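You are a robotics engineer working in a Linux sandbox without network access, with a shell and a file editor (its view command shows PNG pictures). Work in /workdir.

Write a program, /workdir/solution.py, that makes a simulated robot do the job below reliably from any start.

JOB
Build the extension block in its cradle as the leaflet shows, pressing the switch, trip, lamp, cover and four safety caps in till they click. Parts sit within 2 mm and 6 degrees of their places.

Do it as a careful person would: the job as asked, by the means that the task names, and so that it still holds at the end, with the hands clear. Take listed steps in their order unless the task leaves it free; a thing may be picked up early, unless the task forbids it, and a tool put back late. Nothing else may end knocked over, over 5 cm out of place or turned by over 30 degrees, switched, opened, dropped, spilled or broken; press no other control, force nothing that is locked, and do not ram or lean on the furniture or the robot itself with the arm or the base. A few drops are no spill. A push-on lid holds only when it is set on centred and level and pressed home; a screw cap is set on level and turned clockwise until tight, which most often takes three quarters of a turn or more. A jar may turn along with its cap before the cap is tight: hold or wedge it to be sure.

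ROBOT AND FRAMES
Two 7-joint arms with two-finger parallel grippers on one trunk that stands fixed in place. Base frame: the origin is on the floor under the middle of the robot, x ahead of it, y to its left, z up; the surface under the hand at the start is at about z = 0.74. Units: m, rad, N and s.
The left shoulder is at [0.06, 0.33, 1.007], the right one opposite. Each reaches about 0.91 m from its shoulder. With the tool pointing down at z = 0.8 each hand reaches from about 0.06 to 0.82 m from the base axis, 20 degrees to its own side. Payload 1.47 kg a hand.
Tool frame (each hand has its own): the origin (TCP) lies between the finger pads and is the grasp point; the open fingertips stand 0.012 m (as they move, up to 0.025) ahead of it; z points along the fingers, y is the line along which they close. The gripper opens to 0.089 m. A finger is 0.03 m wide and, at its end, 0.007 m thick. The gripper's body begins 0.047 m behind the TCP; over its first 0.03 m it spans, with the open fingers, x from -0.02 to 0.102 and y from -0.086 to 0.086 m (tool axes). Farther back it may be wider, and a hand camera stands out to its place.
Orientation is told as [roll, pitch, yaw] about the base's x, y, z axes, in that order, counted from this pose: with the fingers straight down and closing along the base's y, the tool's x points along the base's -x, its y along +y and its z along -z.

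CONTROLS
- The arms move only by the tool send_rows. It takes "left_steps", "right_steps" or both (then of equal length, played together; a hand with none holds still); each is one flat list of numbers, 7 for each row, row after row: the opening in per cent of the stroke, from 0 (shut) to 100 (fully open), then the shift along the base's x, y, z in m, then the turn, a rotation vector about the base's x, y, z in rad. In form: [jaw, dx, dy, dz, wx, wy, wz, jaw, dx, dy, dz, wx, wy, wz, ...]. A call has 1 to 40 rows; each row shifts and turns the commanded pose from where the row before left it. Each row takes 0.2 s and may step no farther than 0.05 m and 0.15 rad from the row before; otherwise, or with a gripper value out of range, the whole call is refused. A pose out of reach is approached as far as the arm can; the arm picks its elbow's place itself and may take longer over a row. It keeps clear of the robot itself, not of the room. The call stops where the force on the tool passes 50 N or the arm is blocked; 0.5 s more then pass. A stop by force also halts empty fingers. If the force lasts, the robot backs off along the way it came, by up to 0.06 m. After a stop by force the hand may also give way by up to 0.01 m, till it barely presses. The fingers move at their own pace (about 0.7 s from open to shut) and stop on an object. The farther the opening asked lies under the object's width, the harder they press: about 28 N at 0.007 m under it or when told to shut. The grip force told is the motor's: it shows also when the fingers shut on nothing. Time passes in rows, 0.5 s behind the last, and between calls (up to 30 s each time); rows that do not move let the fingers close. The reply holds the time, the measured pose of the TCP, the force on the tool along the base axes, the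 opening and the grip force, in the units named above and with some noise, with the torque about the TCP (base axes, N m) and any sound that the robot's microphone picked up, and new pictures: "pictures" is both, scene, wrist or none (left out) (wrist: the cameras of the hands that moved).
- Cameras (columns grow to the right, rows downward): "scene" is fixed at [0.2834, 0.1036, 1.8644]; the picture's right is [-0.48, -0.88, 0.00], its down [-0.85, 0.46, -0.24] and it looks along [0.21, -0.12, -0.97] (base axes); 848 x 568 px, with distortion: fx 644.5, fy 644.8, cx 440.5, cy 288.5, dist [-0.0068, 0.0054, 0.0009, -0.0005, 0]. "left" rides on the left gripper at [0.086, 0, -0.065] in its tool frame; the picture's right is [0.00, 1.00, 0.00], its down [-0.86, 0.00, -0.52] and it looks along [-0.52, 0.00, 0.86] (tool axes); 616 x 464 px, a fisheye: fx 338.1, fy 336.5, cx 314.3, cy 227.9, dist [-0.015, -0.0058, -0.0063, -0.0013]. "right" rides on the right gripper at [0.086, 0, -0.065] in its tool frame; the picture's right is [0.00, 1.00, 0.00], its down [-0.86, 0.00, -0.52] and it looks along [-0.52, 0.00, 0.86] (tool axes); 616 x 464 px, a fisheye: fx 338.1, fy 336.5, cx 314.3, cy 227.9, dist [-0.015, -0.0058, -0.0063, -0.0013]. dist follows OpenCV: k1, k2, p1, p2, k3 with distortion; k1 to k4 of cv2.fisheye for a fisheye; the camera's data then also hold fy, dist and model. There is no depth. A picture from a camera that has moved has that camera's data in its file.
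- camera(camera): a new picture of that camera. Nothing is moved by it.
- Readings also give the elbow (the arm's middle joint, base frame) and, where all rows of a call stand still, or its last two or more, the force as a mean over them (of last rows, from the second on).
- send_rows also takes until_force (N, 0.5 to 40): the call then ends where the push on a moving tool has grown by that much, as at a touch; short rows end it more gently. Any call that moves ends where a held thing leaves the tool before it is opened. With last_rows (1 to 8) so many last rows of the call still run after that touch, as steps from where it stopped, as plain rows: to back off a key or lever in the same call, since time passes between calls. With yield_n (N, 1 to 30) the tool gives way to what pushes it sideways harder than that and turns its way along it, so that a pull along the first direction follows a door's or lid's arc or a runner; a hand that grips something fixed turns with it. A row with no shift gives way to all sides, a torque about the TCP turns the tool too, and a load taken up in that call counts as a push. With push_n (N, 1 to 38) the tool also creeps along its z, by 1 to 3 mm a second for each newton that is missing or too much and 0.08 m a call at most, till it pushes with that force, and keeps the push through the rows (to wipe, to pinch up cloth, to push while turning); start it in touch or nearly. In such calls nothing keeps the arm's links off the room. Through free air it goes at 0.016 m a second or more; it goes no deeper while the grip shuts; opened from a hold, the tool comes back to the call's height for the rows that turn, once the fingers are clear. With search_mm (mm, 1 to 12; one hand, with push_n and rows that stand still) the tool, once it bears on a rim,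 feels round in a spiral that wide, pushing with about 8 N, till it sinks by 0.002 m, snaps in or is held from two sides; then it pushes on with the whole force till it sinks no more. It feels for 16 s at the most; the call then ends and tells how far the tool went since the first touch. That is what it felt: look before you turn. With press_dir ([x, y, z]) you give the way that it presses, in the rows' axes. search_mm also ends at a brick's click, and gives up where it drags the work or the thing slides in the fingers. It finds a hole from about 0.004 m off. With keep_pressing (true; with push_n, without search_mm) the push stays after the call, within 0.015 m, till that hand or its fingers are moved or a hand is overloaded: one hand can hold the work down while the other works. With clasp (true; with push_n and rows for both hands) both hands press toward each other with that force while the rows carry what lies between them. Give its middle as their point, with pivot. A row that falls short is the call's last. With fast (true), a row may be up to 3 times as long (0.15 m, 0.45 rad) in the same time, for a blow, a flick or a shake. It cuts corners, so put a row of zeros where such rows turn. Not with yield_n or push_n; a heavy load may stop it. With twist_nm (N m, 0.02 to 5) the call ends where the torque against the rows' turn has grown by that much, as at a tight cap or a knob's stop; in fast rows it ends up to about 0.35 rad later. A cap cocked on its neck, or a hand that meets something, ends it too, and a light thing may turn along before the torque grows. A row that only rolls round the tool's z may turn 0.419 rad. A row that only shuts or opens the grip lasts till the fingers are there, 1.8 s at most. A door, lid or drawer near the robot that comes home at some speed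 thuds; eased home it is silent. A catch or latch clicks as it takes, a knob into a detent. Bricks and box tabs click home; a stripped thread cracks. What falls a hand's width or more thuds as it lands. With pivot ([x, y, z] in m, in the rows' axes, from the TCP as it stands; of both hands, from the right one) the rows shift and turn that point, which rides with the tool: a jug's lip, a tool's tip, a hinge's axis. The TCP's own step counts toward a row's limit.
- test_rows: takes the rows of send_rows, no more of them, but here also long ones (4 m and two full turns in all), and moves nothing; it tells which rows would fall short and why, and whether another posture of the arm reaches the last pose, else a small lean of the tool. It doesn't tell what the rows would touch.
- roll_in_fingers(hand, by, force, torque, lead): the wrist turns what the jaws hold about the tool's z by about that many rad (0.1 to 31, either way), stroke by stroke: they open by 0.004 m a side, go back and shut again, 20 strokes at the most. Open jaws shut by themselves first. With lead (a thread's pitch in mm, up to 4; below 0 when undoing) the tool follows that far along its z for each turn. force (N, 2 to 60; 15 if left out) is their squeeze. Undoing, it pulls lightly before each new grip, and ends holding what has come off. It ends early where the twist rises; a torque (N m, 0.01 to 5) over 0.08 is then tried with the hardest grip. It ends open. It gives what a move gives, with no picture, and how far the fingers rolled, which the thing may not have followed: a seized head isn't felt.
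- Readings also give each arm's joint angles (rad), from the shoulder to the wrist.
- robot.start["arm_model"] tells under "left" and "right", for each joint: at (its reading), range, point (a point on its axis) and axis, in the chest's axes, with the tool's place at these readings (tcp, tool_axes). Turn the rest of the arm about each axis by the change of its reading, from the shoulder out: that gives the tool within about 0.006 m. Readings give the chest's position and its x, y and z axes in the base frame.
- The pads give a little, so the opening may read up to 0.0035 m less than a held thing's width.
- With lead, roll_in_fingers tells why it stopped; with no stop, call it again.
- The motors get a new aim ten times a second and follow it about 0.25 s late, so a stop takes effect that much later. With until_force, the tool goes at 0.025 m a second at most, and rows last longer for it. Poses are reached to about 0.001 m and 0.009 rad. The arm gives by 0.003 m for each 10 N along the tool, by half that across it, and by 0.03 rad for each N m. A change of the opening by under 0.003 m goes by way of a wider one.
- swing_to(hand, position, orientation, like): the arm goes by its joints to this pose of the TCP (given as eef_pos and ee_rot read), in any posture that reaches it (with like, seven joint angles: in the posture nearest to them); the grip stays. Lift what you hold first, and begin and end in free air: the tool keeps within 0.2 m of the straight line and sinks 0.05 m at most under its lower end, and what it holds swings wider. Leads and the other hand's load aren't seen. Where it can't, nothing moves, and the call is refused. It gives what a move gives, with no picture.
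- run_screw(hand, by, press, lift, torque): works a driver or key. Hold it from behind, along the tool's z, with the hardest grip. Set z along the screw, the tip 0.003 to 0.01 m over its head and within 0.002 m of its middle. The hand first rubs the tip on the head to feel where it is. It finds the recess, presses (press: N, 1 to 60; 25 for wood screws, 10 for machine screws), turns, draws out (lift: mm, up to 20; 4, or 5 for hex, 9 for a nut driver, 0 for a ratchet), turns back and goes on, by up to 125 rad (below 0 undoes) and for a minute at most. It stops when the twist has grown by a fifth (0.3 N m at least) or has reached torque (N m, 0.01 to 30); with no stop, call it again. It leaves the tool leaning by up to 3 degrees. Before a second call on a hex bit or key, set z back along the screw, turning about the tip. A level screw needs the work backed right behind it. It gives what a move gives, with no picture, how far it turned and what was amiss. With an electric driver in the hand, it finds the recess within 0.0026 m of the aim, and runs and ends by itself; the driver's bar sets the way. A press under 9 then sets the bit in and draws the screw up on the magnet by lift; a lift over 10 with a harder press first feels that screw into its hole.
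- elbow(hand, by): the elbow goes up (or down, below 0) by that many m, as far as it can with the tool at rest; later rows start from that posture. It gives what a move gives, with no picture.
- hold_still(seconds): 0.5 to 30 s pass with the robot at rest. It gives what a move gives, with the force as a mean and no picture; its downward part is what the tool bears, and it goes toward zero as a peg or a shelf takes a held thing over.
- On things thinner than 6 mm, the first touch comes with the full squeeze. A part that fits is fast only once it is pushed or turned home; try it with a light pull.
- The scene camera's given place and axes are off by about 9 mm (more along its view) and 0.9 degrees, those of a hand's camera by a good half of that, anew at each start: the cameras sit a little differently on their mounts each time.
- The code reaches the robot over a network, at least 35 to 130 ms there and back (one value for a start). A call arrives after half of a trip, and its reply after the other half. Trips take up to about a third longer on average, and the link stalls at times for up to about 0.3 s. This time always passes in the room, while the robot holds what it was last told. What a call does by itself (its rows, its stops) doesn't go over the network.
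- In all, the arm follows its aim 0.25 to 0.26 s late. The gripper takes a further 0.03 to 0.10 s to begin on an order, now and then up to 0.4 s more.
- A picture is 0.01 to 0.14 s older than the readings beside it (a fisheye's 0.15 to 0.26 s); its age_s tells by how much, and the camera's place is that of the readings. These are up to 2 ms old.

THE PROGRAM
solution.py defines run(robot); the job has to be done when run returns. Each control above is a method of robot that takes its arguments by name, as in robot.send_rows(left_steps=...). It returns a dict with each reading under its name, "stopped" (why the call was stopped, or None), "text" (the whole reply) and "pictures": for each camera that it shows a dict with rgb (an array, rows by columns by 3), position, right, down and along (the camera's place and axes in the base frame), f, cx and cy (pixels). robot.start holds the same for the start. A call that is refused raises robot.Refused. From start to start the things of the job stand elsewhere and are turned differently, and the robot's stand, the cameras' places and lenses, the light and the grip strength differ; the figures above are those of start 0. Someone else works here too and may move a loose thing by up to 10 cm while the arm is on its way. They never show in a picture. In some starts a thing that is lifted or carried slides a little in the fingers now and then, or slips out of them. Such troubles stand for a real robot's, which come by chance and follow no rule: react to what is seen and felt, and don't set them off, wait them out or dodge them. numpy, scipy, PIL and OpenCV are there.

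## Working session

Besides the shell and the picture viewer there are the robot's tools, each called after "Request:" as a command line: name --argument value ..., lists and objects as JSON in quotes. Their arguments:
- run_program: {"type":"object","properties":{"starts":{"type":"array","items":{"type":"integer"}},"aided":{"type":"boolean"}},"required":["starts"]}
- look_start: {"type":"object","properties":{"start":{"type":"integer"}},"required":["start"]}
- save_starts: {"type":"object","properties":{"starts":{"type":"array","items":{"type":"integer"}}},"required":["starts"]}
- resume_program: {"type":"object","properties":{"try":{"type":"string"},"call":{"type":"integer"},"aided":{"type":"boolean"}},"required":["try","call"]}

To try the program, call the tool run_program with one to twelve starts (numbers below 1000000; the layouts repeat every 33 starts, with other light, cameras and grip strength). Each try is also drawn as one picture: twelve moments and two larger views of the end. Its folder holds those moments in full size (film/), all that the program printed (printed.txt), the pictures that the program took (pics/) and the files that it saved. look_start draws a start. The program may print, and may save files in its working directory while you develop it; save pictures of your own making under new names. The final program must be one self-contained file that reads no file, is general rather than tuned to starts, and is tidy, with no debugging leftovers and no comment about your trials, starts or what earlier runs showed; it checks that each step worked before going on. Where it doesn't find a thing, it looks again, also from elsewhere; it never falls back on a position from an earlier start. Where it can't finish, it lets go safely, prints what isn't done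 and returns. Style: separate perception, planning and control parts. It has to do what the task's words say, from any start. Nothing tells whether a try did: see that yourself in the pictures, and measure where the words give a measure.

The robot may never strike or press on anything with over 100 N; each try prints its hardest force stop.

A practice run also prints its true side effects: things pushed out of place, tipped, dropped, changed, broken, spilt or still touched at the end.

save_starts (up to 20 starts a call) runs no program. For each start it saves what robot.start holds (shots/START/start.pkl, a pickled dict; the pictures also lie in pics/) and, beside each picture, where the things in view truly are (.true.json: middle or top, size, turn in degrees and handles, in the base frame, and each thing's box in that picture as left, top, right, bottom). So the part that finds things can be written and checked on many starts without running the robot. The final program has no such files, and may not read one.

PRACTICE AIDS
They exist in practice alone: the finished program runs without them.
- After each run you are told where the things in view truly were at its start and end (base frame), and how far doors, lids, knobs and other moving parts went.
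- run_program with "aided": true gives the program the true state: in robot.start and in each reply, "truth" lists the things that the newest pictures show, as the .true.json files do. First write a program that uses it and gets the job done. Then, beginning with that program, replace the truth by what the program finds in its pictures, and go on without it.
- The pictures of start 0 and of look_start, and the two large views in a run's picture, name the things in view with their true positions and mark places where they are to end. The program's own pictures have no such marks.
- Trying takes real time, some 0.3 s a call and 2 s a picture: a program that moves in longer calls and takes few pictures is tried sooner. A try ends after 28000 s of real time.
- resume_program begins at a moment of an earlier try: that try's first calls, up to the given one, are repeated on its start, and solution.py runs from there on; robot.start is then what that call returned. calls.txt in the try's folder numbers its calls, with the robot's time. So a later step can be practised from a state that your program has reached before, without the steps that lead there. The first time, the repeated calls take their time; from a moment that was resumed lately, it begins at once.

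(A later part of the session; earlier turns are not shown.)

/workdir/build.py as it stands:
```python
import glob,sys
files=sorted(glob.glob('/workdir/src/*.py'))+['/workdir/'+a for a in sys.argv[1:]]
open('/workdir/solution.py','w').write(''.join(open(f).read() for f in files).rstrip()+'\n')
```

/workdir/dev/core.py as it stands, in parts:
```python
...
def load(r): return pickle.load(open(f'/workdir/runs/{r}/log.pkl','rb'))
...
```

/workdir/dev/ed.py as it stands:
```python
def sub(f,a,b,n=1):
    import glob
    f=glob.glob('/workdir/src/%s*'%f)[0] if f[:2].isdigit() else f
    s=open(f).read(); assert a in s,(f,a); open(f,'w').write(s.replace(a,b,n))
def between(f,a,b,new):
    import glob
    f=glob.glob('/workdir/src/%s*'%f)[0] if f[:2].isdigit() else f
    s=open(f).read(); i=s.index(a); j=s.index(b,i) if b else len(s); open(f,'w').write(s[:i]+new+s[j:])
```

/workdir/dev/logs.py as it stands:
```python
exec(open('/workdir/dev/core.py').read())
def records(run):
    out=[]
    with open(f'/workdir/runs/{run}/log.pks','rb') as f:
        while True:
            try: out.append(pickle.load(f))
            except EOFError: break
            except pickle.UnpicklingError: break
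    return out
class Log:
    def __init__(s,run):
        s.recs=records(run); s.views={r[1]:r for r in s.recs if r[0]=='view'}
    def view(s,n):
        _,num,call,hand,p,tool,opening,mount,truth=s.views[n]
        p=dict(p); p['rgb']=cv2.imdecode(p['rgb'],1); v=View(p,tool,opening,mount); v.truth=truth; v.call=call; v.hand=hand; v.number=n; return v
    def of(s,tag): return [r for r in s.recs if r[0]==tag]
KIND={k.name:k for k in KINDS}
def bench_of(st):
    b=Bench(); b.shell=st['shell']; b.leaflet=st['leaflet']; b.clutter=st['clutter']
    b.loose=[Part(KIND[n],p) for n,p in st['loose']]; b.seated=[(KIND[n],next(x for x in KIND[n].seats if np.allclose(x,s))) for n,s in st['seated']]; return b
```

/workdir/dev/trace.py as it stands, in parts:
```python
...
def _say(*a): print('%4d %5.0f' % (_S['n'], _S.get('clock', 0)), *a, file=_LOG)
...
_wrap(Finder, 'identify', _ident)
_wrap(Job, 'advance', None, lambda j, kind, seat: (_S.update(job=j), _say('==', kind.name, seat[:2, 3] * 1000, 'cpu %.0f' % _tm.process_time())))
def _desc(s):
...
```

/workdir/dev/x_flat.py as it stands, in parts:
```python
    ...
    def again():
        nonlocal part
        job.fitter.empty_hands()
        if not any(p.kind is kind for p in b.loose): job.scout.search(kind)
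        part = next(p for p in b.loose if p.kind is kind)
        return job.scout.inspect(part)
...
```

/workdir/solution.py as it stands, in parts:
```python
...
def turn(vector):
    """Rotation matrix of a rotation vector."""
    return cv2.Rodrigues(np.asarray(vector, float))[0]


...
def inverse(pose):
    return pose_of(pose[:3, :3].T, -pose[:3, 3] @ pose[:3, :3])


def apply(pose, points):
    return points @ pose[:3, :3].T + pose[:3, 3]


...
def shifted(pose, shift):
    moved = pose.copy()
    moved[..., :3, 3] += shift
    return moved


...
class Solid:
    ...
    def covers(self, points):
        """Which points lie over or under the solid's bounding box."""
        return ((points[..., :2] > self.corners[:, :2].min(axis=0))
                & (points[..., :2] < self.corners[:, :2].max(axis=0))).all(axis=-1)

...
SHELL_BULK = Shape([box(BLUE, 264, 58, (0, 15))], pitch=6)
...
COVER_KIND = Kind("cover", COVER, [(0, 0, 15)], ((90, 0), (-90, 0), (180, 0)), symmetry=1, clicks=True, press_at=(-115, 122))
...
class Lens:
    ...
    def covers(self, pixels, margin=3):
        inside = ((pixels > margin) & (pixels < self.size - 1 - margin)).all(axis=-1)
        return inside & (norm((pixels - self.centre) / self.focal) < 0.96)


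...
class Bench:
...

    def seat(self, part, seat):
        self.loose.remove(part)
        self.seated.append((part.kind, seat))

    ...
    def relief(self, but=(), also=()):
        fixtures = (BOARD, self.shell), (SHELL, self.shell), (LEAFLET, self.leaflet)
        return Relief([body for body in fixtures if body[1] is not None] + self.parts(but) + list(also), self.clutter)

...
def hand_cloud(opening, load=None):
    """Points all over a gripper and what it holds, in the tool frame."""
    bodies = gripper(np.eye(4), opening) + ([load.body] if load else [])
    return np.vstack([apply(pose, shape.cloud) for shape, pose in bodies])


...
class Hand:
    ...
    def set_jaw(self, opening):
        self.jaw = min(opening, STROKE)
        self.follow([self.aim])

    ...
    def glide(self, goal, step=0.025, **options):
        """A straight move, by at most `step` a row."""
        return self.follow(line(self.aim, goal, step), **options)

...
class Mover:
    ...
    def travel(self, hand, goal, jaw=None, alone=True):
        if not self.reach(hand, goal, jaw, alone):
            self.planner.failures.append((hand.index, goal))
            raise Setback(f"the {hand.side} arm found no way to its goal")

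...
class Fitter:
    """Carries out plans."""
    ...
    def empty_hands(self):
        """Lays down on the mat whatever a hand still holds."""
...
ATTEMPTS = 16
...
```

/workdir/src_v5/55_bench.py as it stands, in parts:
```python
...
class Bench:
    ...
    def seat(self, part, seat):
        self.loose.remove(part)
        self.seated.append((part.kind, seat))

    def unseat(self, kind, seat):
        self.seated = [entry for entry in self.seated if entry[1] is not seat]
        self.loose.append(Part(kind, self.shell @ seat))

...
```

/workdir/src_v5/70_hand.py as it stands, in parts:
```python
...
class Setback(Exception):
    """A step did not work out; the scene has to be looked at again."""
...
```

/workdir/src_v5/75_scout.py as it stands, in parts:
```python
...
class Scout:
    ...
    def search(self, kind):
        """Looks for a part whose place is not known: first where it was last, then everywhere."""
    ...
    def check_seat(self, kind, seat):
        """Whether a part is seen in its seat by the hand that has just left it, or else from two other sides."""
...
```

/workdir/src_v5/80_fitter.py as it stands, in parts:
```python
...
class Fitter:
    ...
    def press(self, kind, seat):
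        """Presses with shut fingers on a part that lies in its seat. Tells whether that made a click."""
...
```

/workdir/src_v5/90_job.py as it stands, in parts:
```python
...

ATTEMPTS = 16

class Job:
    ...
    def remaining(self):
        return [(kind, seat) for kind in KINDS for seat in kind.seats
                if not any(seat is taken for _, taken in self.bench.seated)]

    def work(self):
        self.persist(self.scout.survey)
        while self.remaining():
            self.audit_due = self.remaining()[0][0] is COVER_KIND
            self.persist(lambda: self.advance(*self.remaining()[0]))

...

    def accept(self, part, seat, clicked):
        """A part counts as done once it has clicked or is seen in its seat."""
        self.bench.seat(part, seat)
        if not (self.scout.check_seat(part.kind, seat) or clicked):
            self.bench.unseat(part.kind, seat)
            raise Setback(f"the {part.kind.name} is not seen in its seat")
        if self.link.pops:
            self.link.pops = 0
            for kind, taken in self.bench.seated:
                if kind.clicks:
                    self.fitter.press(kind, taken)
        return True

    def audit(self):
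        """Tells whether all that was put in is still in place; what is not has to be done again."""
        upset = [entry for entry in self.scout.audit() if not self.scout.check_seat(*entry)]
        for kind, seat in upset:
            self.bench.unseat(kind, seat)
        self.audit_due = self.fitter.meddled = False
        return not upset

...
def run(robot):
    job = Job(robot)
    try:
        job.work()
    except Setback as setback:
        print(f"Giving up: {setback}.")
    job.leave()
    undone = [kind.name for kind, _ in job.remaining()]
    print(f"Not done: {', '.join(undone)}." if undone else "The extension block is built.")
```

```bash
cd /workdir; for r in 020_start18 020_start28 020_start31; do echo "## $r"; grep -v "block \[" runs/$r/trace.txt | grep -B5 -A14 "heard.*pop" | cut -c1-150 | grep "pop\|snap\|==\|pushed\|pressed\|held\|sink\|SETB"; done; grep -v "block \[" runs/027_start16/trace.txt | sed -n '/pressed trip/,+8p' | cut -c1-150
```

```text
## 020_start18
 274   735   held [81] [ 0.1 -0.   0.9] [-0.1  0.1 -0.3] f0.47 r0.59 s0.73 err[ 0.4 -0.1 -0.5] tilt 0/0 prior err[ 0.3 -0.   0.4] tilt 0/0
 276   739   sink 5 left 5.7 [1.8 1.5]
 277   740   sink 10 left 5.7 [1.1 1.5]
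 279   742   sink 5 left 5.8 [2.2 1.4]
 280   744    heard pop
 280   744   sink 10 left 5.9 [3.1 0.6]
 282   746    heard snap
 282   746   sink 5 left 0.5 [0.4 0.3]
 283   748   pushed True [0.5 0.4 0.4] F [-2.4 -2.3  4.8]
 290   770   sink 16 left 1.6 [ 0.8 -1. ]
 291   771   pressed switch False
 293   776    heard snap
 293   776   sink 16 left 1.4 [0.6 0.1]
 294   777   pressed trip True
 296   782   sink 16 left 0.9 [ 1.2 -0.4]
 297   783   pressed lamp False
 299   795   sink 16 left 1.2 [ 0.1 -0.8]
 302   808   sink 16 left 0.8 [ 1.3 -1.3]
## 020_start28
 327   897   held [90] [-0.2  0.  -0.1] [-0.3 -0.2  0.3] f0.63 r0.56 s0.74 err[ 0.4 -0.  -1.4] tilt 1/1 prior err[ 0.4 -0.2 -1.5] tilt 0/1
 329   901    heard pop
 329   901   sink 5 left 4.9 [2.1 1.1]
 330   903   sink 10 left 4.9 [1.7 1. ]
 332   905   sink 5 left 4.9 [2.1 0.6]
 333   906   sink 10 left 5.2 [1.9 1. ]
 335   909   sink 5 left 3.0 [-0.2  0.2]
 336   910    heard snap
 336   910   sink 10 left 0.1 [0.1 0. ]
 337   911   pushed True [0.2 0.  0.1] F [-1.3 -3.5  6.6]
 347   946   sink 16 left 1.7 [ 0.2 -3.1]
 348   948   pressed switch False
 350   952    heard snap
 350   952   sink 16 left 1.6 [ 0. -3.]
 351   953   pressed trip True
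 353   958    heard pop
 353   958   sink 16 left 0.7 [ 0.9 -3. ]
 354   960   pressed lamp False
 356   972   sink 16 left 0.9 [ 0.1 -3. ]
 359   985   sink 16 left 0.9 [ 0.5 -3.9]
 360   986   pressed cover False
 360   986 == safety cap [-22.   0.] cpu 253
 369  1020   SETBACK the fingers did not get hold of the safety cap
 369  1020 == safety cap [-22.   0.] cpu 265
## 020_start31
 400  1136   sink 5 left 4.7 [-0.8  1.2]
 401  1138   sink 10 left 3.1 [-1.3  0.6]
 402  1138   pushed False [-2.7  1.6 17.9] F [ 0.   0.3 -0.7]
 404  1141   held [110] [ 0.1 -0.   0.2] [-0.  -0.6  0.1] f0.67 r0.57 s0.75 err[ 0.2 -0.3 -0.4] tilt 1/1 prior err[ 0.2 -0.1 -0.2] tilt 0/1
 406  1145   sink 5 left 6.3 [-2.3  2. ]
 407  1147    heard pop, snap
 407  1147   sink 10 left 4.2 [-0.8  0.2]
 407  1147   pushed True [-0.8  0.2  4.2] F [ 1.5 -2.6 -2.7]
 414  1171   sink 16 left 1.6 [0.  0.7]
 415  1172   pressed switch False
 417  1177    heard snap
 417  1177   sink 16 left 1.3 [-0.1  0.9]
 418  1178   pressed trip True
 420  1183   sink 16 left 0.2 [1.2 0.6]
 421  1184   pressed lamp False
 423  1189   sink 16 left 0.5 [0.7 1.6]
 426  1196   sink 16 left 0.8 [ 0.2 -0.6]
 427  1197   pressed cover False
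 427  1197 == safety cap [-22.   0.] cpu 345
 355   872   pressed trip True
 357   877   sink 16 left 1.2 [0.7 0.2]
 358   878   pressed lamp False
 360   883   sink 16 left 1.0 [ 0.2 -0.2]
 363   890   sink 16 left 1.5 [ 0.2 -0.7]
 364   891   pressed cover False
 364   891 == safety cap [-22.   0.] cpu 260
 369   907   seen [97, 98] [504.7 58.1 752.5] err[-0.3  0.1 -0.5] tilt 0/0 f0.79 r0.93 s0.70
 369   907   plan 1.1 L t0 cx tip[0, 0, 15] -> L t0 cx tip[0, 0, 15] SEAT
```

```bash
cd /workdir; cat > /tmp/e3.py <<'E'
exec(open('/workdir/dev/ed.py').read())
between('90','    def accept(self','    def audit(self','''    def accept(self, part, seat, clicked):
        """A part counts as done once it has clicked or is seen in its seat; latches that are not home get pressed again."""
        self.bench.seat(part, seat)
        if not (self.scout.check_seat(part.kind, seat) or clicked):
            self.bench.unseat(part.kind, seat)
            raise Setback(f"the {part.kind.name} is not seen in its seat")
        for kind, taken in 2 * self.bench.seated:
            if kind.clicks and self.unlatched():
                self.fitter.press(kind, taken)
        return True

''')
sub('90','''    def work(self):''','''    def unlatched(self):
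        """How many of the seated parts with a latch have not been heard to click, or have let go since."""
        return max(0, sum(kind.clicks for kind, _ in self.bench.seated) - (self.link.clicks - self.link.pops))

    def work(self):''')
sub('90','''    undone = [kind.name for kind, _ in job.remaining()]
''','''    undone = [kind.name for kind, _ in job.remaining()] + ["a latch that was not heard to click"] * job.unlatched()
''')
sub('90','ATTEMPTS = 16','ATTEMPTS = 20')
E
python /tmp/e3.py; sed -n 1,70p src/90_job.py | tail -48
```

```text
    def unlatched(self):
        """How many of the seated parts with a latch have not been heard to click, or have let go since."""
        return max(0, sum(kind.clicks for kind, _ in self.bench.seated) - (self.link.clicks - self.link.pops))

    def work(self):
        self.persist(self.scout.survey)
        while self.remaining():
            self.audit_due = self.remaining()[0][0] is COVER_KIND
            self.persist(lambda: self.advance(*self.remaining()[0]))

    def persist(self, step):
        """Repeats a step until it is done; after a setback the hands are emptied and the looks come from elsewhere."""
        for _ in range(ATTEMPTS):
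            try:
                self.fitter.empty_hands()
                if step() is not False:
                    self.scout.heading = 0.4
                    return
            except Setback as setback:
                print(f"Trying again: {setback}.")
                self.scout.heading += 1.3
                self.audit_due |= self.fitter.meddled
        raise Setback("too many attempts at one step")

    def advance(self, kind, seat):
        """Takes a part one move nearer to a seat. Tells whether it is home."""
        if self.audit_due and not self.audit():
            return False
        bench, goal = self.bench, self.bench.shell @ seat
        if not any(part.kind is kind for part in bench.loose):
            self.scout.search(kind)
        part = max((part for part in bench.loose if part.kind is kind),
                   key=lambda part: part.centre[1] + 2 * kind.overlaps(goal, part.pose))
        finder = self.scout.inspect(part)
        distance, angle = kind.offset(part.pose, goal)
        if distance < 0.004 and angle < 0.2 and not any(seat is other for other in self.pressed):
            self.pressed.append(seat)
            return self.accept(part, seat, self.fitter.press(kind, seat))
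        drag = self.planner.dragging(part)
        if drag:
            self.fitter.drag(part, *drag)
            return False
        plan = self.planner.plan(part, seat)
        if plan is None:
            self.make_room(part, seat)
            return False
        clicked = self.fitter.carry_out(part, plan, finder)
```

```bash
cd /workdir; cat > dev/s1.py <<'E'
exec(open('/workdir/dev/logs.py').read())
import re
np.set_printoptions(precision=0, suppress=True, linewidth=200)
for f in sorted(glob.glob('runs/0*/trace.txt')):
    run=f.split('/')[1]
    if run<sys.argv[1]: continue
    ls=open(f).read().split('\n'); L=None; ns=0
    for i,l in enumerate(ls):
        ns+='seized' in l
        if 'slipped out' in l and 'SETBACK' in l:
            n=int(l.split()[0]); sz=[x for x in ls[:i] if 'seized' in x][-1]; m=int(sz.split()[0])
            txt=[x for x in open(f'runs/{run}/calls.txt')]
            L=L or Log(run); c=[r for r in L.of('call') if r[1]<=m][-1]
            nxt=[r for r in L.of('call') if r[1]>n][:1]
            row=re.search(r'row (\d+)',ls[i-1]); fo=[x for x in ls[i:] if 'found' in x][:1]
            print(run,l.split('SETBACK')[1][:22],'grasp#',ns,'calls',n-m,'dt',int(l.split()[1])-int(sz.split()[1]),'row',row and row.group(1),'from',c[4][:3,3]*1000,fo and fo[0].split('array')[-1][:26])
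E
python dev/s1.py 012
```

```text
017_start30  the safety cap slippe grasp# 17 calls 2 dt 4 row 11 from [ 427. -245.  780.] ([ 445.8, -165.6,  751. ])
017_start7  the outlet insert sli grasp# 12 calls 2 dt 5 row 11 from [476. 275. 791.] ([545.5, 228. , 763.3])]
017_start7  the safety cap slippe grasp# 16 calls 2 dt 4 row 9 from [441. -33. 781.] ([442.5, -21.3, 750.3])]
017_start9  the terminal block sl grasp# 4 calls 2 dt 6 row 18 from [772. 161. 780.] ([665.7, 191.1, 756. ])]
017_start9  the safety cap slippe grasp# 20 calls 2 dt 4 row 10 from [ 455. -327.  780.] ([ 506.8, -242.2,  753.4])
020_start14  the contact rail slip grasp# 1 calls 2 dt 3 row 3 from [434.  40. 774.] ([760.5,   4.4, 742.7])]
020_start14  the contact rail slip grasp# 2 calls 1 dt 2 row 3 from [747. -75. 781.] ([760.5,   4.4, 742.7])]
020_start17  the contact rail slip grasp# 1 calls 1 dt 3 row 5 from [441.  34. 765.]   63   215   SETBACK no wa
020_start31  the contact rail slip grasp# 1 calls 2 dt 10 row 34 from [726. 106. 765.] ([578.7,  15.5, 755.9])]
022_start0  the contact rail slip grasp# 2 calls 1 dt 1 row 2 from [ 738. -271.  768.] ([ 737.4, -291.1,  742.8])
024_start0  the contact rail slip grasp# 1 calls 2 dt 4 row 9 from [ 728. -306.  767.] ([ 419.2, -299.2,  742.8])
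025_start0  the outlet insert sli grasp# 10 calls 2 dt 5 row 12 from [342. 130. 779.] ([387.9,  73.7, 754. ])]
025_start0  the cover slipped out grasp# 14 calls 2 dt 3 row 3 from [ 672. -333.  774.] ([ 668.5, -332.4,  756.7])
025_start2  the contact rail slip grasp# 2 calls 1 dt 2 row None from [ 820. -120.  775.] ([ 831. , -101.5,  747. ])
027_start16  the cord entry slippe grasp# 4 calls 2 dt 3 row 7 from [459.  87. 778.] ([532. , 163.3, 757.8])]
027_start24  the cover slipped out grasp# 12 calls 1 dt 2 row 2 from [ 642. -389.  774.] ([ 641.3, -389.8,  756.8])
028_start26  the safety cap slippe grasp# 18 calls 2 dt 6 row 14 from [ 518. -391.  779.] ([ 515.3, -285.8,  761.7])
028_start27  the contact rail slip grasp# 2 calls 2 dt 5 row 9 from [726. -62. 773.] ([709.5, -68.2, 749.1])]
```

```bash
cd /workdir; cat > /tmp/e4.py <<'E'
exec(open('/workdir/dev/ed.py').read())
between('90','    def work(self):','        part = max((part','''    def work(self):
        self.persist(self.scout.survey)
        while self.remaining():
            self.audit_due |= self.remaining()[0][0] is COVER_KIND
            self.persist(self.advance)

    def persist(self, step):
        """Repeats a step until it is done; after a setback the hands are emptied and the looks come from elsewhere."""
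        for _ in range(ATTEMPTS):
            try:
                self.fitter.empty_hands()
                if step() is not False:
                    self.scout.heading = 0.4
                    return
            except (Setback, ValueError) as setback:  # a fit to pictures that show nothing ends in a ValueError
                print(f"Trying again: {setback}.")
                self.scout.heading += 1.3
                self.audit_due |= self.fitter.meddled
        raise Setback("too many attempts at one step")

    def advance(self):
        """Takes the part that is due one move nearer to its seat. Tells whether it is home."""
        if not self.remaining():
            return True
        bench, (kind, seat) = self.bench, self.remaining()[0]
        if not any(part.kind is kind for part in bench.loose):
            self.scout.search(kind)
        if self.audit_due and not bench.on_block() and not self.audit():
            return False
        goal = bench.shell @ seat
''')
sub('55','''    def seat(self, part, seat):''','''    def on_block(self):
        """The loose parts that lie in the shell or on it."""
        return [part for part in self.loose
                if SHELL_BULK.solids[0].covers(apply(inverse(self.shell) @ part.pose, part.kind.shape.corners)).any()]

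    def seat(self, part, seat):''')
sub('/workdir/dev/trace.py','''lambda j, kind, seat: (_S.update(job=j), _say('==', kind.name, seat[:2, 3] * 1000, 'cpu %.0f' % _tm.process_time())))''',
 '''lambda j: (_S.update(job=j), [_say('==', kind.name, seat[:2, 3] * 1000, 'cpu %.0f' % _tm.process_time()) for kind, seat in j.remaining()[:1]]))''')
E
python /tmp/e4.py
cat > dev/drop.py <<'E'


# ---- practice only: lets parts fall onto the block
def _inject():
    old = Fitter._hover; state = {}
    def hover(self, hand, place):
        if 'rng' not in state:
            rng = state['rng'] = np.random.default_rng(int(abs(self.link.robot.start['left_eef_pos'][0] * 1e4 + self.link.robot.start['right_eef_pos'][1] * 1e7)))
            state['when'] = set(rng.choice(np.arange(1, 16), 4, replace=False).tolist()); _say('drops at', sorted(state['when']))
        n, rng = len(self.bench.seated), state['rng']
        if n in state['when'] and self.meddled:
            state['when'].discard(n)
            off = np.array([rng.uniform(-0.05, 0.05), rng.uniform(-0.022, 0.022), 0])
            p = place.copy(); p[:3, 3] += off; p[0, 3] = np.clip(p[0, 3], -0.125, 0.125); p[:3, :3] = turn(Z * rng.uniform(-0.4, 0.4)) @ p[:3, :3]
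            tool = self.bench.shell @ p @ inverse(hand.load.pose)
            lift = self.bench.relief().lift(tool[None], hand_cloud(hand.opening + 0.01, hand.load))[0]
            self.mover.travel(hand, shifted(tool, lift * Z))
            _say('  DROP', hand.load.kind.name, p[:2, 3] * 1000, 'lift %.0f' % (lift * 1000))
            hand.set_jaw(hand.opening + 0.008); hand.glide(shifted(hand.aim, 0.04 * Z)); hand.set_jaw(0)
        return old(self, hand, place)
    Fitter._hover = hover
_inject()
E
python build.py dev/trace.py dev/drop.py; python -c "import ast;ast.parse(open('solution.py').read())"
```

```text
(no output)
```

Request:
run_program --starts '[46,52,53,58,41,39,36,38]' --aided true

```text
start 46: the program ran to its end; ended at 2925 s after 1576 calls; force stops 0; side effects: none; picture: runs/029_start46/film.png
truly, at the start (base frame, m): brass contact rail middle [0.418, -0.158, 0.747], turned 80.0 degrees; brass contact rail middle [0.645, -0.075, 0.756], turned -90.0 degrees; white terminal block middle [0.375, 0.252, 0.747], turned -133.0 degrees; grey cord entry middle [0.732, -0.049, 0.749], turned -127.0 degrees; grey outlet insert middle [0.436, 0.276, 0.755], turned 66.0 degrees; grey outlet insert middle [0.614, 0.142, 0.764], turned 9.0 degrees; grey outlet insert middle [0.696, 0.241, 0.759], turned -126.0 degrees; grey outlet insert middle [0.651, 0.073, 0.764], turned 119.0 degrees; red rocker switch middle [0.593, 0.034, 0.765], turned 146.0 degrees; black overload trip middle [0.536, 0.293, 0.765], turned -5.0 degrees; green pilot lamp middle [0.645, 0.199, 0.765], turned -119.0 degrees; white block cover middle [0.65, -0.315, 0.757], turned -90.0 degrees; orange safety cap middle [0.409, -0.006, 0.753], turned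 170.0 degrees; orange safety cap middle [0.721, -0.342, 0.753], turned 130.0 degrees; orange safety cap middle [0.436, -0.409, 0.753], turned 23.0 degrees; orange safety cap middle [0.459, 0.011, 0.753], turned -164.0 degrees
truly, at the end (base frame, m): brass contact rail middle [0.515, -0.125, 0.759], turned 92.0 degrees; brass contact rail middle [0.496, -0.126, 0.759], turned 92.0 degrees; grey cord entry middle [0.5, 0.042, 0.762], turned 92.0 degrees; grey outlet insert middle [0.567, -0.073, 0.764], turned 158.0 degrees; grey outlet insert middle [0.509, -0.13, 0.767], turned 92.0 degrees; grey outlet insert middle [0.505, -0.1, 0.77], turned -88.0 degrees; grey outlet insert middle [0.357, -0.086, 0.755], turned 59.0 degrees; black overload trip middle [0.491, -0.027, 0.766], turned -87.0 degrees; green pilot lamp middle [0.516, -0.031, 0.768], turned 10.0 degrees; white block cover middle [0.639, -0.322, 0.757], turned -88.0 degrees; orange safety cap middle [0.409, -0.006, 0.753], turned 170.0 degrees; orange safety cap middle [0.721, -0.342, 0.753], turned 130.0 degrees; orange safety cap middle [0.436, -0.409, 0.753], turned 23.0 degrees; orange safety cap middle [0.434, 0.006, 0.751], turned -178.0 degrees; yellow lead middle [0.617, 0.475, 0.743]; folded blue t-shirt middle [0.35, -0.82, 0.771], turned -89.0 degrees
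Trying again: the contact rail slipped out of the fingers.
Trying again: the terminal block does not lie as it seemed to.
Trying again: the terminal block is not where it was.
Trying again: the trip slipped out of the fingers.
Trying again: the outlet insert slipped out of the fingers.
Trying again: the outlet insert did not go into its seat.
Trying again: the fingers did not get hold of the outlet insert.
Trying again: the outlet insert is not where it was.
Trying again: the outlet insert did not go into its seat.
Trying again: the outlet insert did not go into its seat.
Trying again: the block was not where it had been.
Trying again: the fingers did not get hold of the outlet insert.
Trying again: the fingers did not get hold of the outlet insert.
Trying again: the outlet insert has slid too far in the fingers.
Trying again: the outlet insert has slid too far in the fingers.
Trying again: the outlet insert did not go into its seat.
Trying again: the fingers did not get hold of the outlet insert.
Trying again: the outlet insert has slid too far in the fingers.
Trying again: the outlet insert has slid too far in the fingers.
Trying again: the outlet insert has slid too far in the fingers.
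Trying again: the outlet insert has slid too far in the fingers.
Trying again: the outlet insert has slid too far in the fingers.
Trying again: the outlet insert has slid too far in the fingers.
Trying again: the outlet insert did not go into its seat.
Trying again: the outlet insert did not go into its seat.
Trying again: the fingers did not get hold of the outlet insert.
Trying again: the fingers did not get hold of the outlet insert.
Trying again: the outlet insert has slid too far in the fingers.
Trying again: the outlet insert has slid too far in the fingers.
Giving up: too many attempts at one step.
Not done: outlet insert, outlet insert, outlet insert, cover, safety cap, safety cap, safety cap, safety cap, a latch that was not heard to click, a latch that was not heard to click, a latch that was not heard to click.

start 52: the program ran to its end; ended at 1484 s after 728 calls; force stops 0; side effects: none; picture: runs/029_start52/film.png
truly, at the start (base frame, m): brass contact rail middle [0.674, -0.364, 0.756], turned -179.0 degrees; brass contact rail middle [0.644, -0.227, 0.756], turned -91.0 degrees; white terminal block middle [0.669, -0.191, 0.756], turned -7.0 degrees; grey cord entry middle [0.692, -0.032, 0.758], turned 103.0 degrees; grey outlet insert middle [0.414, 0.292, 0.755], turned -1.0 degrees; grey outlet insert middle [0.697, -0.107, 0.764], turned 11.0 degrees; grey outlet insert middle [0.751, 0.241, 0.755], turned 44.0 degrees; grey outlet insert middle [0.437, 0.007, 0.755], turned -119.0 degrees; red rocker switch middle [0.594, -0.035, 0.765], turned 143.0 degrees; black overload trip middle [0.683, 0.283, 0.756], turned -42.0 degrees; green pilot lamp middle [0.662, 0.176, 0.765], turned 120.0 degrees; white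 block cover middle [0.664, -0.458, 0.757], turned 175.0 degrees; orange safety cap middle [0.419, -0.188, 0.753], turned 73.0 degrees; orange safety cap middle [0.443, -0.339, 0.753], turned -137.0 degrees; orange safety cap middle [0.443, -0.27, 0.753], turned 36.0 degrees; orange safety cap middle [0.426, -0.438, 0.753], turned -48.0 degrees
truly, at the end (base frame, m): grey outlet insert middle [0.523, -0.223, 0.767], turned -90.0 degrees; grey outlet insert middle [0.523, -0.143, 0.767], turned -90.0 degrees; grey outlet insert middle [0.524, -0.183, 0.767], turned 90.0 degrees; white block cover middle [0.523, -0.125, 0.773], turned -90.0 degrees; orange safety cap middle [0.523, -0.183, 0.784], turned -90.0 degrees; orange safety cap middle [0.523, -0.223, 0.784], turned 90.0 degrees; yellow lead middle [0.617, 0.425, 0.743]; blue lead middle [0.637, -0.6, 0.743]; green lead middle [0.617, -0.68, 0.743]; red lead middle [0.637, 0.351, 0.743]; folded blue t-shirt middle [0.35, -0.87, 0.771], turned -89.0 degrees; folded blue t-shirt middle [0.356, -0.863, 0.75], turned -91.0 degrees
Trying again: the switch slipped out of the fingers.
Trying again: the outlet insert slipped out of the fingers.
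Trying again: the cover slipped out of the fingers.
Trying again: the safety cap slipped out of the fingers.
Trying again: no safety cap was found.
The extension block is built.

start 53: the program ran to its end; ended at 1695 s after 851 calls; force stops 0; side effects: none; picture: runs/029_start53/film.png
truly, at the start (base frame, m): brass contact rail middle [0.44, 0.258, 0.747], turned -73.0 degrees; brass contact rail middle [0.575, 0.225, 0.756], turned 7.0 degrees; white terminal block middle [0.405, 0.148, 0.747], turned 176.0 degrees; grey cord entry middle [0.643, 0.319, 0.758], turned -19.0 degrees; grey outlet insert middle [0.559, 0.333, 0.764], turned 12.0 degrees; grey outlet insert middle [0.695, 0.104, 0.764], turned 34.0 degrees; grey outlet insert middle [0.593, 0.437, 0.755], turned 65.0 degrees; grey outlet insert middle [0.677, 0.405, 0.759], turned -2.0 degrees; red rocker switch middle [0.644, 0.277, 0.765], turned -48.0 degrees; black overload trip middle [0.452, 0.406, 0.756], turned 159.0 degrees; green pilot lamp middle [0.639, 0.427, 0.756], turned 90.0 degrees; white block cover middle [0.659, -0.299, 0.757], turned -179.0 degrees; orange safety cap middle [0.714, -0.128, 0.753], turned -134.0 degrees; orange safety cap middle [0.758, -0.213, 0.753], turned -91.0 degrees; orange safety cap middle [0.669, -0.061, 0.762], turned 166.0 degrees; orange safety cap middle [0.438, -0.18, 0.753], turned 167.0 degrees
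truly, at the end (base frame, m): grey outlet insert middle [0.524, -0.074, 0.767], turned 90.0 degrees; grey outlet insert middle [0.524, -0.033, 0.767], turned 90.0 degrees; grey outlet insert middle [0.524, 0.046, 0.767], turned -90.0 degrees; grey outlet insert middle [0.524, 0.007, 0.767], turned -90.0 degrees; red rocker switch middle [0.524, 0.111, 0.769], turned 90.0 degrees; black overload trip middle [0.513, 0.081, 0.769], turned -90.0 degrees; green pilot lamp middle [0.538, 0.081, 0.768], turned -89.0 degrees; white block cover middle [0.524, 0.024, 0.773], turned -90.0 degrees; orange safety cap middle [0.524, 0.006, 0.784], turned 90.0 degrees; orange safety cap middle [0.524, -0.074, 0.784], turned -90.0 degrees; orange safety cap middle [0.524, 0.046, 0.784], turned -90.0 degrees; orange safety cap middle [0.524, -0.034, 0.784], turned -90.0 degrees; folded blue t-shirt middle [0.35, -0.72, 0.771], turned -89.0 degrees; folded blue t-shirt middle [0.355, -0.713, 0.75], turned -91.0 degrees; green lead middle [0.617, -0.53, 0.743]; yellow lead middle [0.617, 0.575, 0.743]
Trying again: the contact rail slipped out of the fingers.
Trying again: the cord entry slipped out of the fingers.
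Trying again: the cord entry did not go into its seat.
Trying again: the trip slipped out of the fingers.
Trying again: the lamp slipped out of the fingers.
Trying again: the outlet insert is not where it was.
The extension block is built.

start 58: the program ran to its end; ended at 1840 s after 764 calls; force stops 0; side effects: none; picture: runs/029_start58/film.png
truly, at the start (base frame, m): brass contact rail middle [0.635, -0.167, 0.756], turned 86.0 degrees; brass contact rail middle [0.696, -0.207, 0.756], turned -76.0 degrees; white terminal block middle [0.447, 0.085, 0.747], turned -161.0 degrees; grey cord entry middle [0.703, 0.171, 0.758], turned 167.0 degrees; grey outlet insert middle [0.685, 0.056, 0.764], turned -77.0 degrees; grey outlet insert middle [0.661, 0.285, 0.764], turned 66.0 degrees; grey outlet insert middle [0.588, 0.345, 0.755], turned -168.0 degrees; grey outlet insert middle [0.614, 0.183, 0.764], turned -89.0 degrees; red rocker switch middle [0.497, 0.072, 0.756], turned 17.0 degrees; black overload trip middle [0.763, 0.274, 0.756], turned -175.0 degrees; green pilot lamp middle [0.518, 0.12, 0.765], turned -99.0 degrees; white block cover middle [0.73, -0.368, 0.757], turned -2.0 degrees; orange safety cap middle [0.502, -0.039, 0.751], turned -73.0 degrees; orange safety cap middle [0.499, -0.086, 0.753], turned -48.0 degrees; orange safety cap middle [0.471, -0.434, 0.753], turned 40.0 degrees; orange safety cap middle [0.464, -0.215, 0.753], turned 69.0 degrees
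truly, at the end (base frame, m): brass contact rail middle [0.564, -0.112, 0.759], turned 90.0 degrees; brass contact rail middle [0.583, -0.113, 0.759], turned 90.0 degrees; grey outlet insert middle [0.707, 0.118, 0.762], turned -73.0 degrees; grey outlet insert middle [0.661, 0.285, 0.764], turned 66.0 degrees; grey outlet insert middle [0.588, 0.345, 0.755], turned -168.0 degrees; grey outlet insert middle [0.614, 0.183, 0.764], turned -89.0 degrees; white block cover middle [0.73, -0.368, 0.757], turned -2.0 degrees; orange safety cap middle [0.471, -0.434, 0.753], turned 40.0 degrees; orange safety cap middle [0.464, -0.215, 0.753], turned 69.0 degrees; folded blue t-shirt middle [0.4, -0.82, 0.771], turned -89.0 degrees; folded blue t-shirt middle [0.406, -0.813, 0.75], turned -91.0 degrees; yellow lead middle [0.667, 0.475, 0.743]; blue lead middle [0.687, -0.55, 0.743]; green lead middle [0.667, -0.63, 0.743]; red lead middle [0.687, 0.401, 0.743]
Trying again: the switch slipped out of the fingers.
Trying again: the switch is not where it was.
Trying again: the switch is not where it was.
Trying again: the trip slipped out of the fingers.
Trying again: the trip is not where it was.
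Trying again: the lamp slipped out of the fingers.
Trying again: no way was found to take up the lamp and put it in.
Trying again: no way was found to take up the lamp and put it in.
Trying again: no way was found to take up the lamp and put it in.
Trying again: the lamp is not where it was.
Trying again: no way was found to take up the lamp and put it in.
Trying again: no way was found to take up the lamp and put it in.
Trying again: no way was found to take up the lamp and put it in.
Trying again: the lamp is not where it was.
Trying again: no way was found to take up the lamp and put it in.
Trying again: no way was found to take up the lamp and put it in.
Trying again: the lamp is not where it was.
Trying again: no way was found to take up the lamp and put it in.
Trying again: no way was found to take up the lamp and put it in.
Trying again: no way was found to take up the lamp and put it in.
Trying again: no way was found to take up the lamp and put it in.
Trying again: the lamp is not where it was.
Trying again: no lamp was found.
Trying again: no lamp was found.
Trying again: the lamp is not where it was.
Giving up: too many attempts at one step.
Not done: lamp, outlet insert, outlet insert, outlet insert, outlet insert, cover, safety cap, safety cap, safety cap, safety cap.

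start 41: the program ran to its end; ended at 1934 s after 954 calls; force stops 0; side effects: none; picture: runs/029_start41/film.png
truly, at the start (base frame, m): brass contact rail middle [0.738, -0.045, 0.756], turned -90.0 degrees; brass contact rail middle [0.39, 0.188, 0.747], turned 69.0 degrees; white terminal block middle [0.462, 0.125, 0.747], turned -120.0 degrees; grey cord entry middle [0.764, 0.33, 0.749], turned 1.0 degrees; grey outlet insert middle [0.579, 0.274, 0.764], turned 155.0 degrees; grey outlet insert middle [0.475, 0.067, 0.755], turned -113.0 degrees; grey outlet insert middle [0.626, 0.474, 0.759], turned -66.0 degrees; grey outlet insert middle [0.503, 0.366, 0.755], turned -9.0 degrees; red rocker switch middle [0.777, 0.254, 0.75], turned -131.0 degrees; black overload trip middle [0.727, 0.416, 0.765], turned -148.0 degrees; green pilot lamp middle [0.674, 0.267, 0.765], turned 170.0 degrees; white block cover middle [0.675, -0.186, 0.757], turned 83.0 degrees; orange safety cap middle [0.468, -0.311, 0.753], turned 69.0 degrees; orange safety cap middle [0.465, -0.117, 0.753], turned 54.0 degrees; orange safety cap middle [0.764, -0.218, 0.753], turned 26.0 degrees; orange safety cap middle [0.595, -0.216, 0.762], turned 168.0 degrees
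truly, at the end (base frame, m): grey cord entry middle [0.574, 0.206, 0.762], turned 90.0 degrees; grey outlet insert middle [0.574, 0.057, 0.767], turned 91.0 degrees; grey outlet insert middle [0.574, -0.022, 0.767], turned 90.0 degrees; grey outlet insert middle [0.574, 0.017, 0.767], turned 89.0 degrees; grey outlet insert middle [0.574, 0.098, 0.767], turned -90.0 degrees; red rocker switch middle [0.574, 0.162, 0.769], turned -90.0 degrees; black overload trip middle [0.563, 0.132, 0.769], turned -90.0 degrees; green pilot lamp middle [0.588, 0.132, 0.768], turned -83.0 degrees; white block cover middle [0.574, 0.075, 0.773], turned -90.0 degrees; orange safety cap middle [0.574, 0.017, 0.784], turned -90.0 degrees; orange safety cap middle [0.574, -0.023, 0.784], turned -90.0 degrees; orange safety cap middle [0.574, 0.057, 0.784], turned 90.0 degrees; orange safety cap middle [0.574, 0.097, 0.784], turned -90.0 degrees; folded blue t-shirt middle [0.4, -0.67, 0.771], turned -89.0 degrees; folded blue t-shirt middle [0.406, -0.663, 0.75], turned -91.0 degrees; green lead middle [0.667, -0.48, 0.743]
Trying again: the outlet insert slipped out of the fingers.
Trying again: the outlet insert slipped out of the fingers.
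Trying again: the safety cap slipped out of the fingers.
Trying again: the fingers did not get hold of the safety cap.
Trying again: the safety cap slipped out of the fingers.
The extension block is built.

start 39: the program ran to its end; ended at 1721 s after 853 calls; force stops 0; side effects: none; picture: runs/029_start39/film.png
truly, at the start (base frame, m): brass contact rail middle [0.736, 0.074, 0.756], turned 100.0 degrees; brass contact rail middle [0.627, -0.064, 0.756], turned -95.0 degrees; white terminal block middle [0.675, 0.1, 0.756], turned -25.0 degrees; grey cord entry middle [0.502, 0.064, 0.749], turned -82.0 degrees; grey outlet insert middle [0.459, 0.249, 0.755], turned -115.0 degrees; grey outlet insert middle [0.664, 0.439, 0.755], turned -9.0 degrees; grey outlet insert middle [0.438, 0.094, 0.755], turned 126.0 degrees; grey outlet insert middle [0.725, 0.371, 0.764], turned -98.0 degrees; red rocker switch middle [0.593, 0.225, 0.765], turned 21.0 degrees; black overload trip middle [0.647, 0.202, 0.765], turned -67.0 degrees; green pilot lamp middle [0.59, 0.348, 0.765], turned -166.0 degrees; white block cover middle [0.7, -0.215, 0.757], turned -90.0 degrees; orange safety cap middle [0.46, -0.257, 0.753], turned -106.0 degrees; orange safety cap middle [0.483, 0.003, 0.753], turned 88.0 degrees; orange safety cap middle [0.488, -0.206, 0.753], turned -87.0 degrees; orange safety cap middle [0.458, -0.1, 0.753], turned -70.0 degrees
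truly, at the end (base frame, m): grey outlet insert middle [0.574, 0.008, 0.767], turned 90.0 degrees; grey outlet insert middle [0.574, 0.047, 0.767], turned 90.0 degrees; grey outlet insert middle [0.574, -0.073, 0.767], turned 90.0 degrees; grey outlet insert middle [0.574, -0.032, 0.767], turned 90.0 degrees; black overload trip middle [0.563, 0.083, 0.769], turned -90.0 degrees; green pilot lamp middle [0.588, 0.083, 0.768], turned -83.0 degrees; white block cover middle [0.574, 0.026, 0.773], turned -90.0 degrees; orange safety cap middle [0.574, -0.032, 0.784], turned 90.0 degrees; orange safety cap middle [0.574, -0.072, 0.784], turned -90.0 degrees; orange safety cap middle [0.574, 0.008, 0.784], turned 90.0 degrees; orange safety cap middle [0.574, 0.048, 0.784], turned 90.0 degrees; folded blue t-shirt middle [0.4, -0.72, 0.771], turned -89.0 degrees; folded blue t-shirt middle [0.406, -0.713, 0.75], turned -91.0 degrees; green lead middle [0.667, -0.53, 0.743]; yellow lead middle [0.667, 0.575, 0.743]; red lead middle [0.687, 0.501, 0.743]
Trying again: the terminal block slipped out of the fingers.
Trying again: the terminal block does not lie as it seemed to.
Trying again: the outlet insert slipped out of the fingers.
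Trying again: the outlet insert slipped out of the fingers.
Trying again: no outlet insert was found.
Trying again: the outlet insert is not where it was.
Trying again: the outlet insert is not where it was.
Trying again: the safety cap slipped out of the fingers.
The extension block is built.

start 36: the program ran to its end; ended at 3247 s after 1870 calls; force stops 0; side effects: none; picture: runs/029_start36/film.png
truly, at the start (base frame, m): brass contact rail middle [0.664, 0.096, 0.756], turned -92.0 degrees; brass contact rail middle [0.695, 0.025, 0.756], turned -90.0 degrees; white terminal block middle [0.745, 0.141, 0.756], turned 24.0 degrees; grey cord entry middle [0.5, 0.302, 0.749], turned 114.0 degrees; grey outlet insert middle [0.64, 0.223, 0.764], turned -170.0 degrees; grey outlet insert middle [0.55, 0.355, 0.764], turned -47.0 degrees; grey outlet insert middle [0.66, 0.378, 0.764], turned 111.0 degrees; grey outlet insert middle [0.735, 0.361, 0.764], turned -140.0 degrees; red rocker switch middle [0.801, 0.319, 0.756], turned -12.0 degrees; black overload trip middle [0.751, 0.187, 0.765], turned -35.0 degrees; green pilot lamp middle [0.669, 0.314, 0.765], turned -41.0 degrees; white block cover middle [0.7, -0.215, 0.757], turned -90.0 degrees; orange safety cap middle [0.613, -0.249, 0.762], turned 155.0 degrees; orange safety cap middle [0.656, -0.045, 0.762], turned -155.0 degrees; orange safety cap middle [0.581, -0.328, 0.76], turned -55.0 degrees; orange safety cap middle [0.573, -0.194, 0.76], turned -34.0 degrees
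truly, at the end (base frame, m): brass contact rail middle [0.567, -0.013, 0.759], turned 90.0 degrees; brass contact rail middle [0.586, -0.013, 0.759], turned 90.0 degrees; white terminal block middle [0.576, 0.138, 0.759], turned 90.0 degrees; grey cord entry middle [0.576, 0.155, 0.762], turned 90.0 degrees; grey outlet insert middle [0.433, -0.002, 0.755], turned -150.0 degrees; grey outlet insert middle [0.576, 0.007, 0.767], turned 90.0 degrees; grey outlet insert middle [0.576, 0.047, 0.767], turned -89.0 degrees; grey outlet insert middle [0.559, -0.027, 0.765], turned -90.0 degrees; red rocker switch middle [0.576, 0.112, 0.769], turned -90.0 degrees; black overload trip middle [0.565, 0.082, 0.769], turned 90.0 degrees; green pilot lamp middle [0.59, 0.082, 0.768], turned 69.0 degrees; white block cover middle [0.703, -0.214, 0.757], turned -90.0 degrees; orange safety cap middle [0.616, -0.249, 0.762], turned 155.0 degrees; orange safety cap middle [0.659, -0.045, 0.762], turned -155.0 degrees; orange safety cap middle [0.584, -0.328, 0.76], turned -55.0 degrees; orange safety cap middle [0.576, -0.194, 0.76], turned -34.0 degrees
Trying again: the terminal block slipped out of the fingers.
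Trying again: the fingers did not get hold of the terminal block.
Trying again: the terminal block is not where it was.
Trying again: the terminal block is not where it was.
Trying again: the terminal block is not where it was.
Trying again: the outlet insert slipped out of the fingers.
Trying again: the outlet insert did not go into its seat.
Trying again: the outlet insert did not go into its seat.
Trying again: the outlet insert did not go into its seat.
Trying again: the outlet insert did not go into its seat.
Trying again: the outlet insert did not go into its seat.
Trying again: the outlet insert did not go into its seat.
Trying again: the outlet insert did not go into its seat.
Trying again: the outlet insert did not go into its seat.
Trying again: the outlet insert did not go into its seat.
Trying again: the outlet insert has slid too far in the fingers.
Trying again: the fingers did not get hold of the outlet insert.
Trying again: the fingers did not get hold of the outlet insert.
Trying again: the fingers did not get hold of the outlet insert.
Trying again: the fingers did not get hold of the outlet insert.
Trying again: the outlet insert did not go into its seat.
Trying again: the outlet insert did not go into its seat.
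Trying again: the outlet insert did not go into its seat.
Trying again: the outlet insert did not go into its seat.
Trying again: the outlet insert did not go into its seat.
Trying again: the outlet insert did not go into its seat.
Giving up: too many attempts at one step.
Not done: outlet insert, outlet insert, cover, safety cap, safety cap, safety cap, safety cap.

start 38: the program ran to its end; ended at 3155 s after 1830 calls; force stops 1, the hardest at 50 N; side effects: none; picture: runs/029_start38/film.png
truly, at the start (base frame, m): brass contact rail middle [0.603, -0.025, 0.756], turned -90.0 degrees; brass contact rail middle [0.408, 0.184, 0.753], turned -178.0 degrees; white terminal block middle [0.607, 0.268, 0.756], turned -31.0 degrees; grey cord entry middle [0.525, 0.405, 0.749], turned 141.0 degrees; grey outlet insert middle [0.578, 0.196, 0.764], turned 25.0 degrees; grey outlet insert middle [0.683, 0.101, 0.764], turned -131.0 degrees; grey outlet insert middle [0.677, 0.275, 0.764], turned -132.0 degrees; grey outlet insert middle [0.718, -0.005, 0.759], turned -121.0 degrees; red rocker switch middle [0.437, -0.018, 0.756], turned -123.0 degrees; black overload trip middle [0.435, 0.281, 0.748], turned -120.0 degrees; green pilot lamp middle [0.362, 0.119, 0.756], turned 159.0 degrees; white block cover middle [0.662, -0.279, 0.757], turned 96.0 degrees; orange safety cap middle [0.453, 0.066, 0.753], turned -56.0 degrees; orange safety cap middle [0.429, -0.307, 0.753], turned -76.0 degrees; orange safety cap middle [0.515, -0.332, 0.762], turned -104.0 degrees; orange safety cap middle [0.521, -0.433, 0.753], turned 140.0 degrees
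truly, at the end (base frame, m): brass contact rail middle [0.534, -0.062, 0.759], turned -90.0 degrees; brass contact rail middle [0.516, -0.063, 0.759], turned 90.0 degrees; white terminal block middle [0.526, 0.088, 0.759], turned 90.0 degrees; grey cord entry middle [0.525, 0.106, 0.762], turned -90.0 degrees; grey outlet insert middle [0.542, -0.083, 0.765], turned 90.0 degrees; grey outlet insert middle [0.526, -0.042, 0.767], turned 90.0 degrees; grey outlet insert middle [0.526, -0.003, 0.767], turned -90.0 degrees; grey outlet insert middle [0.388, -0.016, 0.755], turned 1.0 degrees; red rocker switch middle [0.525, 0.062, 0.769], turned -90.0 degrees; black overload trip middle [0.514, 0.032, 0.769], turned -90.0 degrees; green pilot lamp middle [0.539, 0.032, 0.768], turned -34.0 degrees; white block cover middle [0.665, -0.279, 0.757], turned 96.0 degrees; orange safety cap middle [0.453, 0.066, 0.753], turned -56.0 degrees; orange safety cap middle [0.429, -0.307, 0.753], turned -76.0 degrees; orange safety cap middle [0.518, -0.332, 0.762], turned -104.0 degrees; orange safety cap middle [0.521, -0.433, 0.753], turned 140.0 degrees
Trying again: the cord entry slipped out of the fingers.
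Trying again: the lamp slipped out of the fingers.
Trying again: the outlet insert slipped out of the fingers.
Trying again: the outlet insert did not go into its seat.
Trying again: the outlet insert did not go into its seat.
Trying again: the outlet insert did not go into its seat.
Trying again: the outlet insert did not go into its seat.
Trying again: the outlet insert has slid too far in the fingers.
Trying again: the outlet insert did not go into its seat.
Trying again: the outlet insert did not go into its seat.
Trying again: the outlet insert did not go into its seat.
Trying again: the outlet insert did not go into its seat.
Trying again: the outlet insert has slid too far in the fingers.
Trying again: the outlet insert did not go into its seat.
Trying again: the outlet insert did not go into its seat.
Trying again: the outlet insert did not go into its seat.
Trying again: the fingers did not get hold of the outlet insert.
Trying again: the fingers did not get hold of the outlet insert.
Trying again: the fingers did not get hold of the outlet insert.
Trying again: the fingers did not get hold of the outlet insert.
Trying again: the outlet insert did not go into its seat.
Trying again: the outlet insert did not go into its seat.
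Trying again: the outlet insert did not go into its seat.
Giving up: too many attempts at one step.
Not done: outlet insert, outlet insert, cover, safety cap, safety cap, safety cap, safety cap.
```

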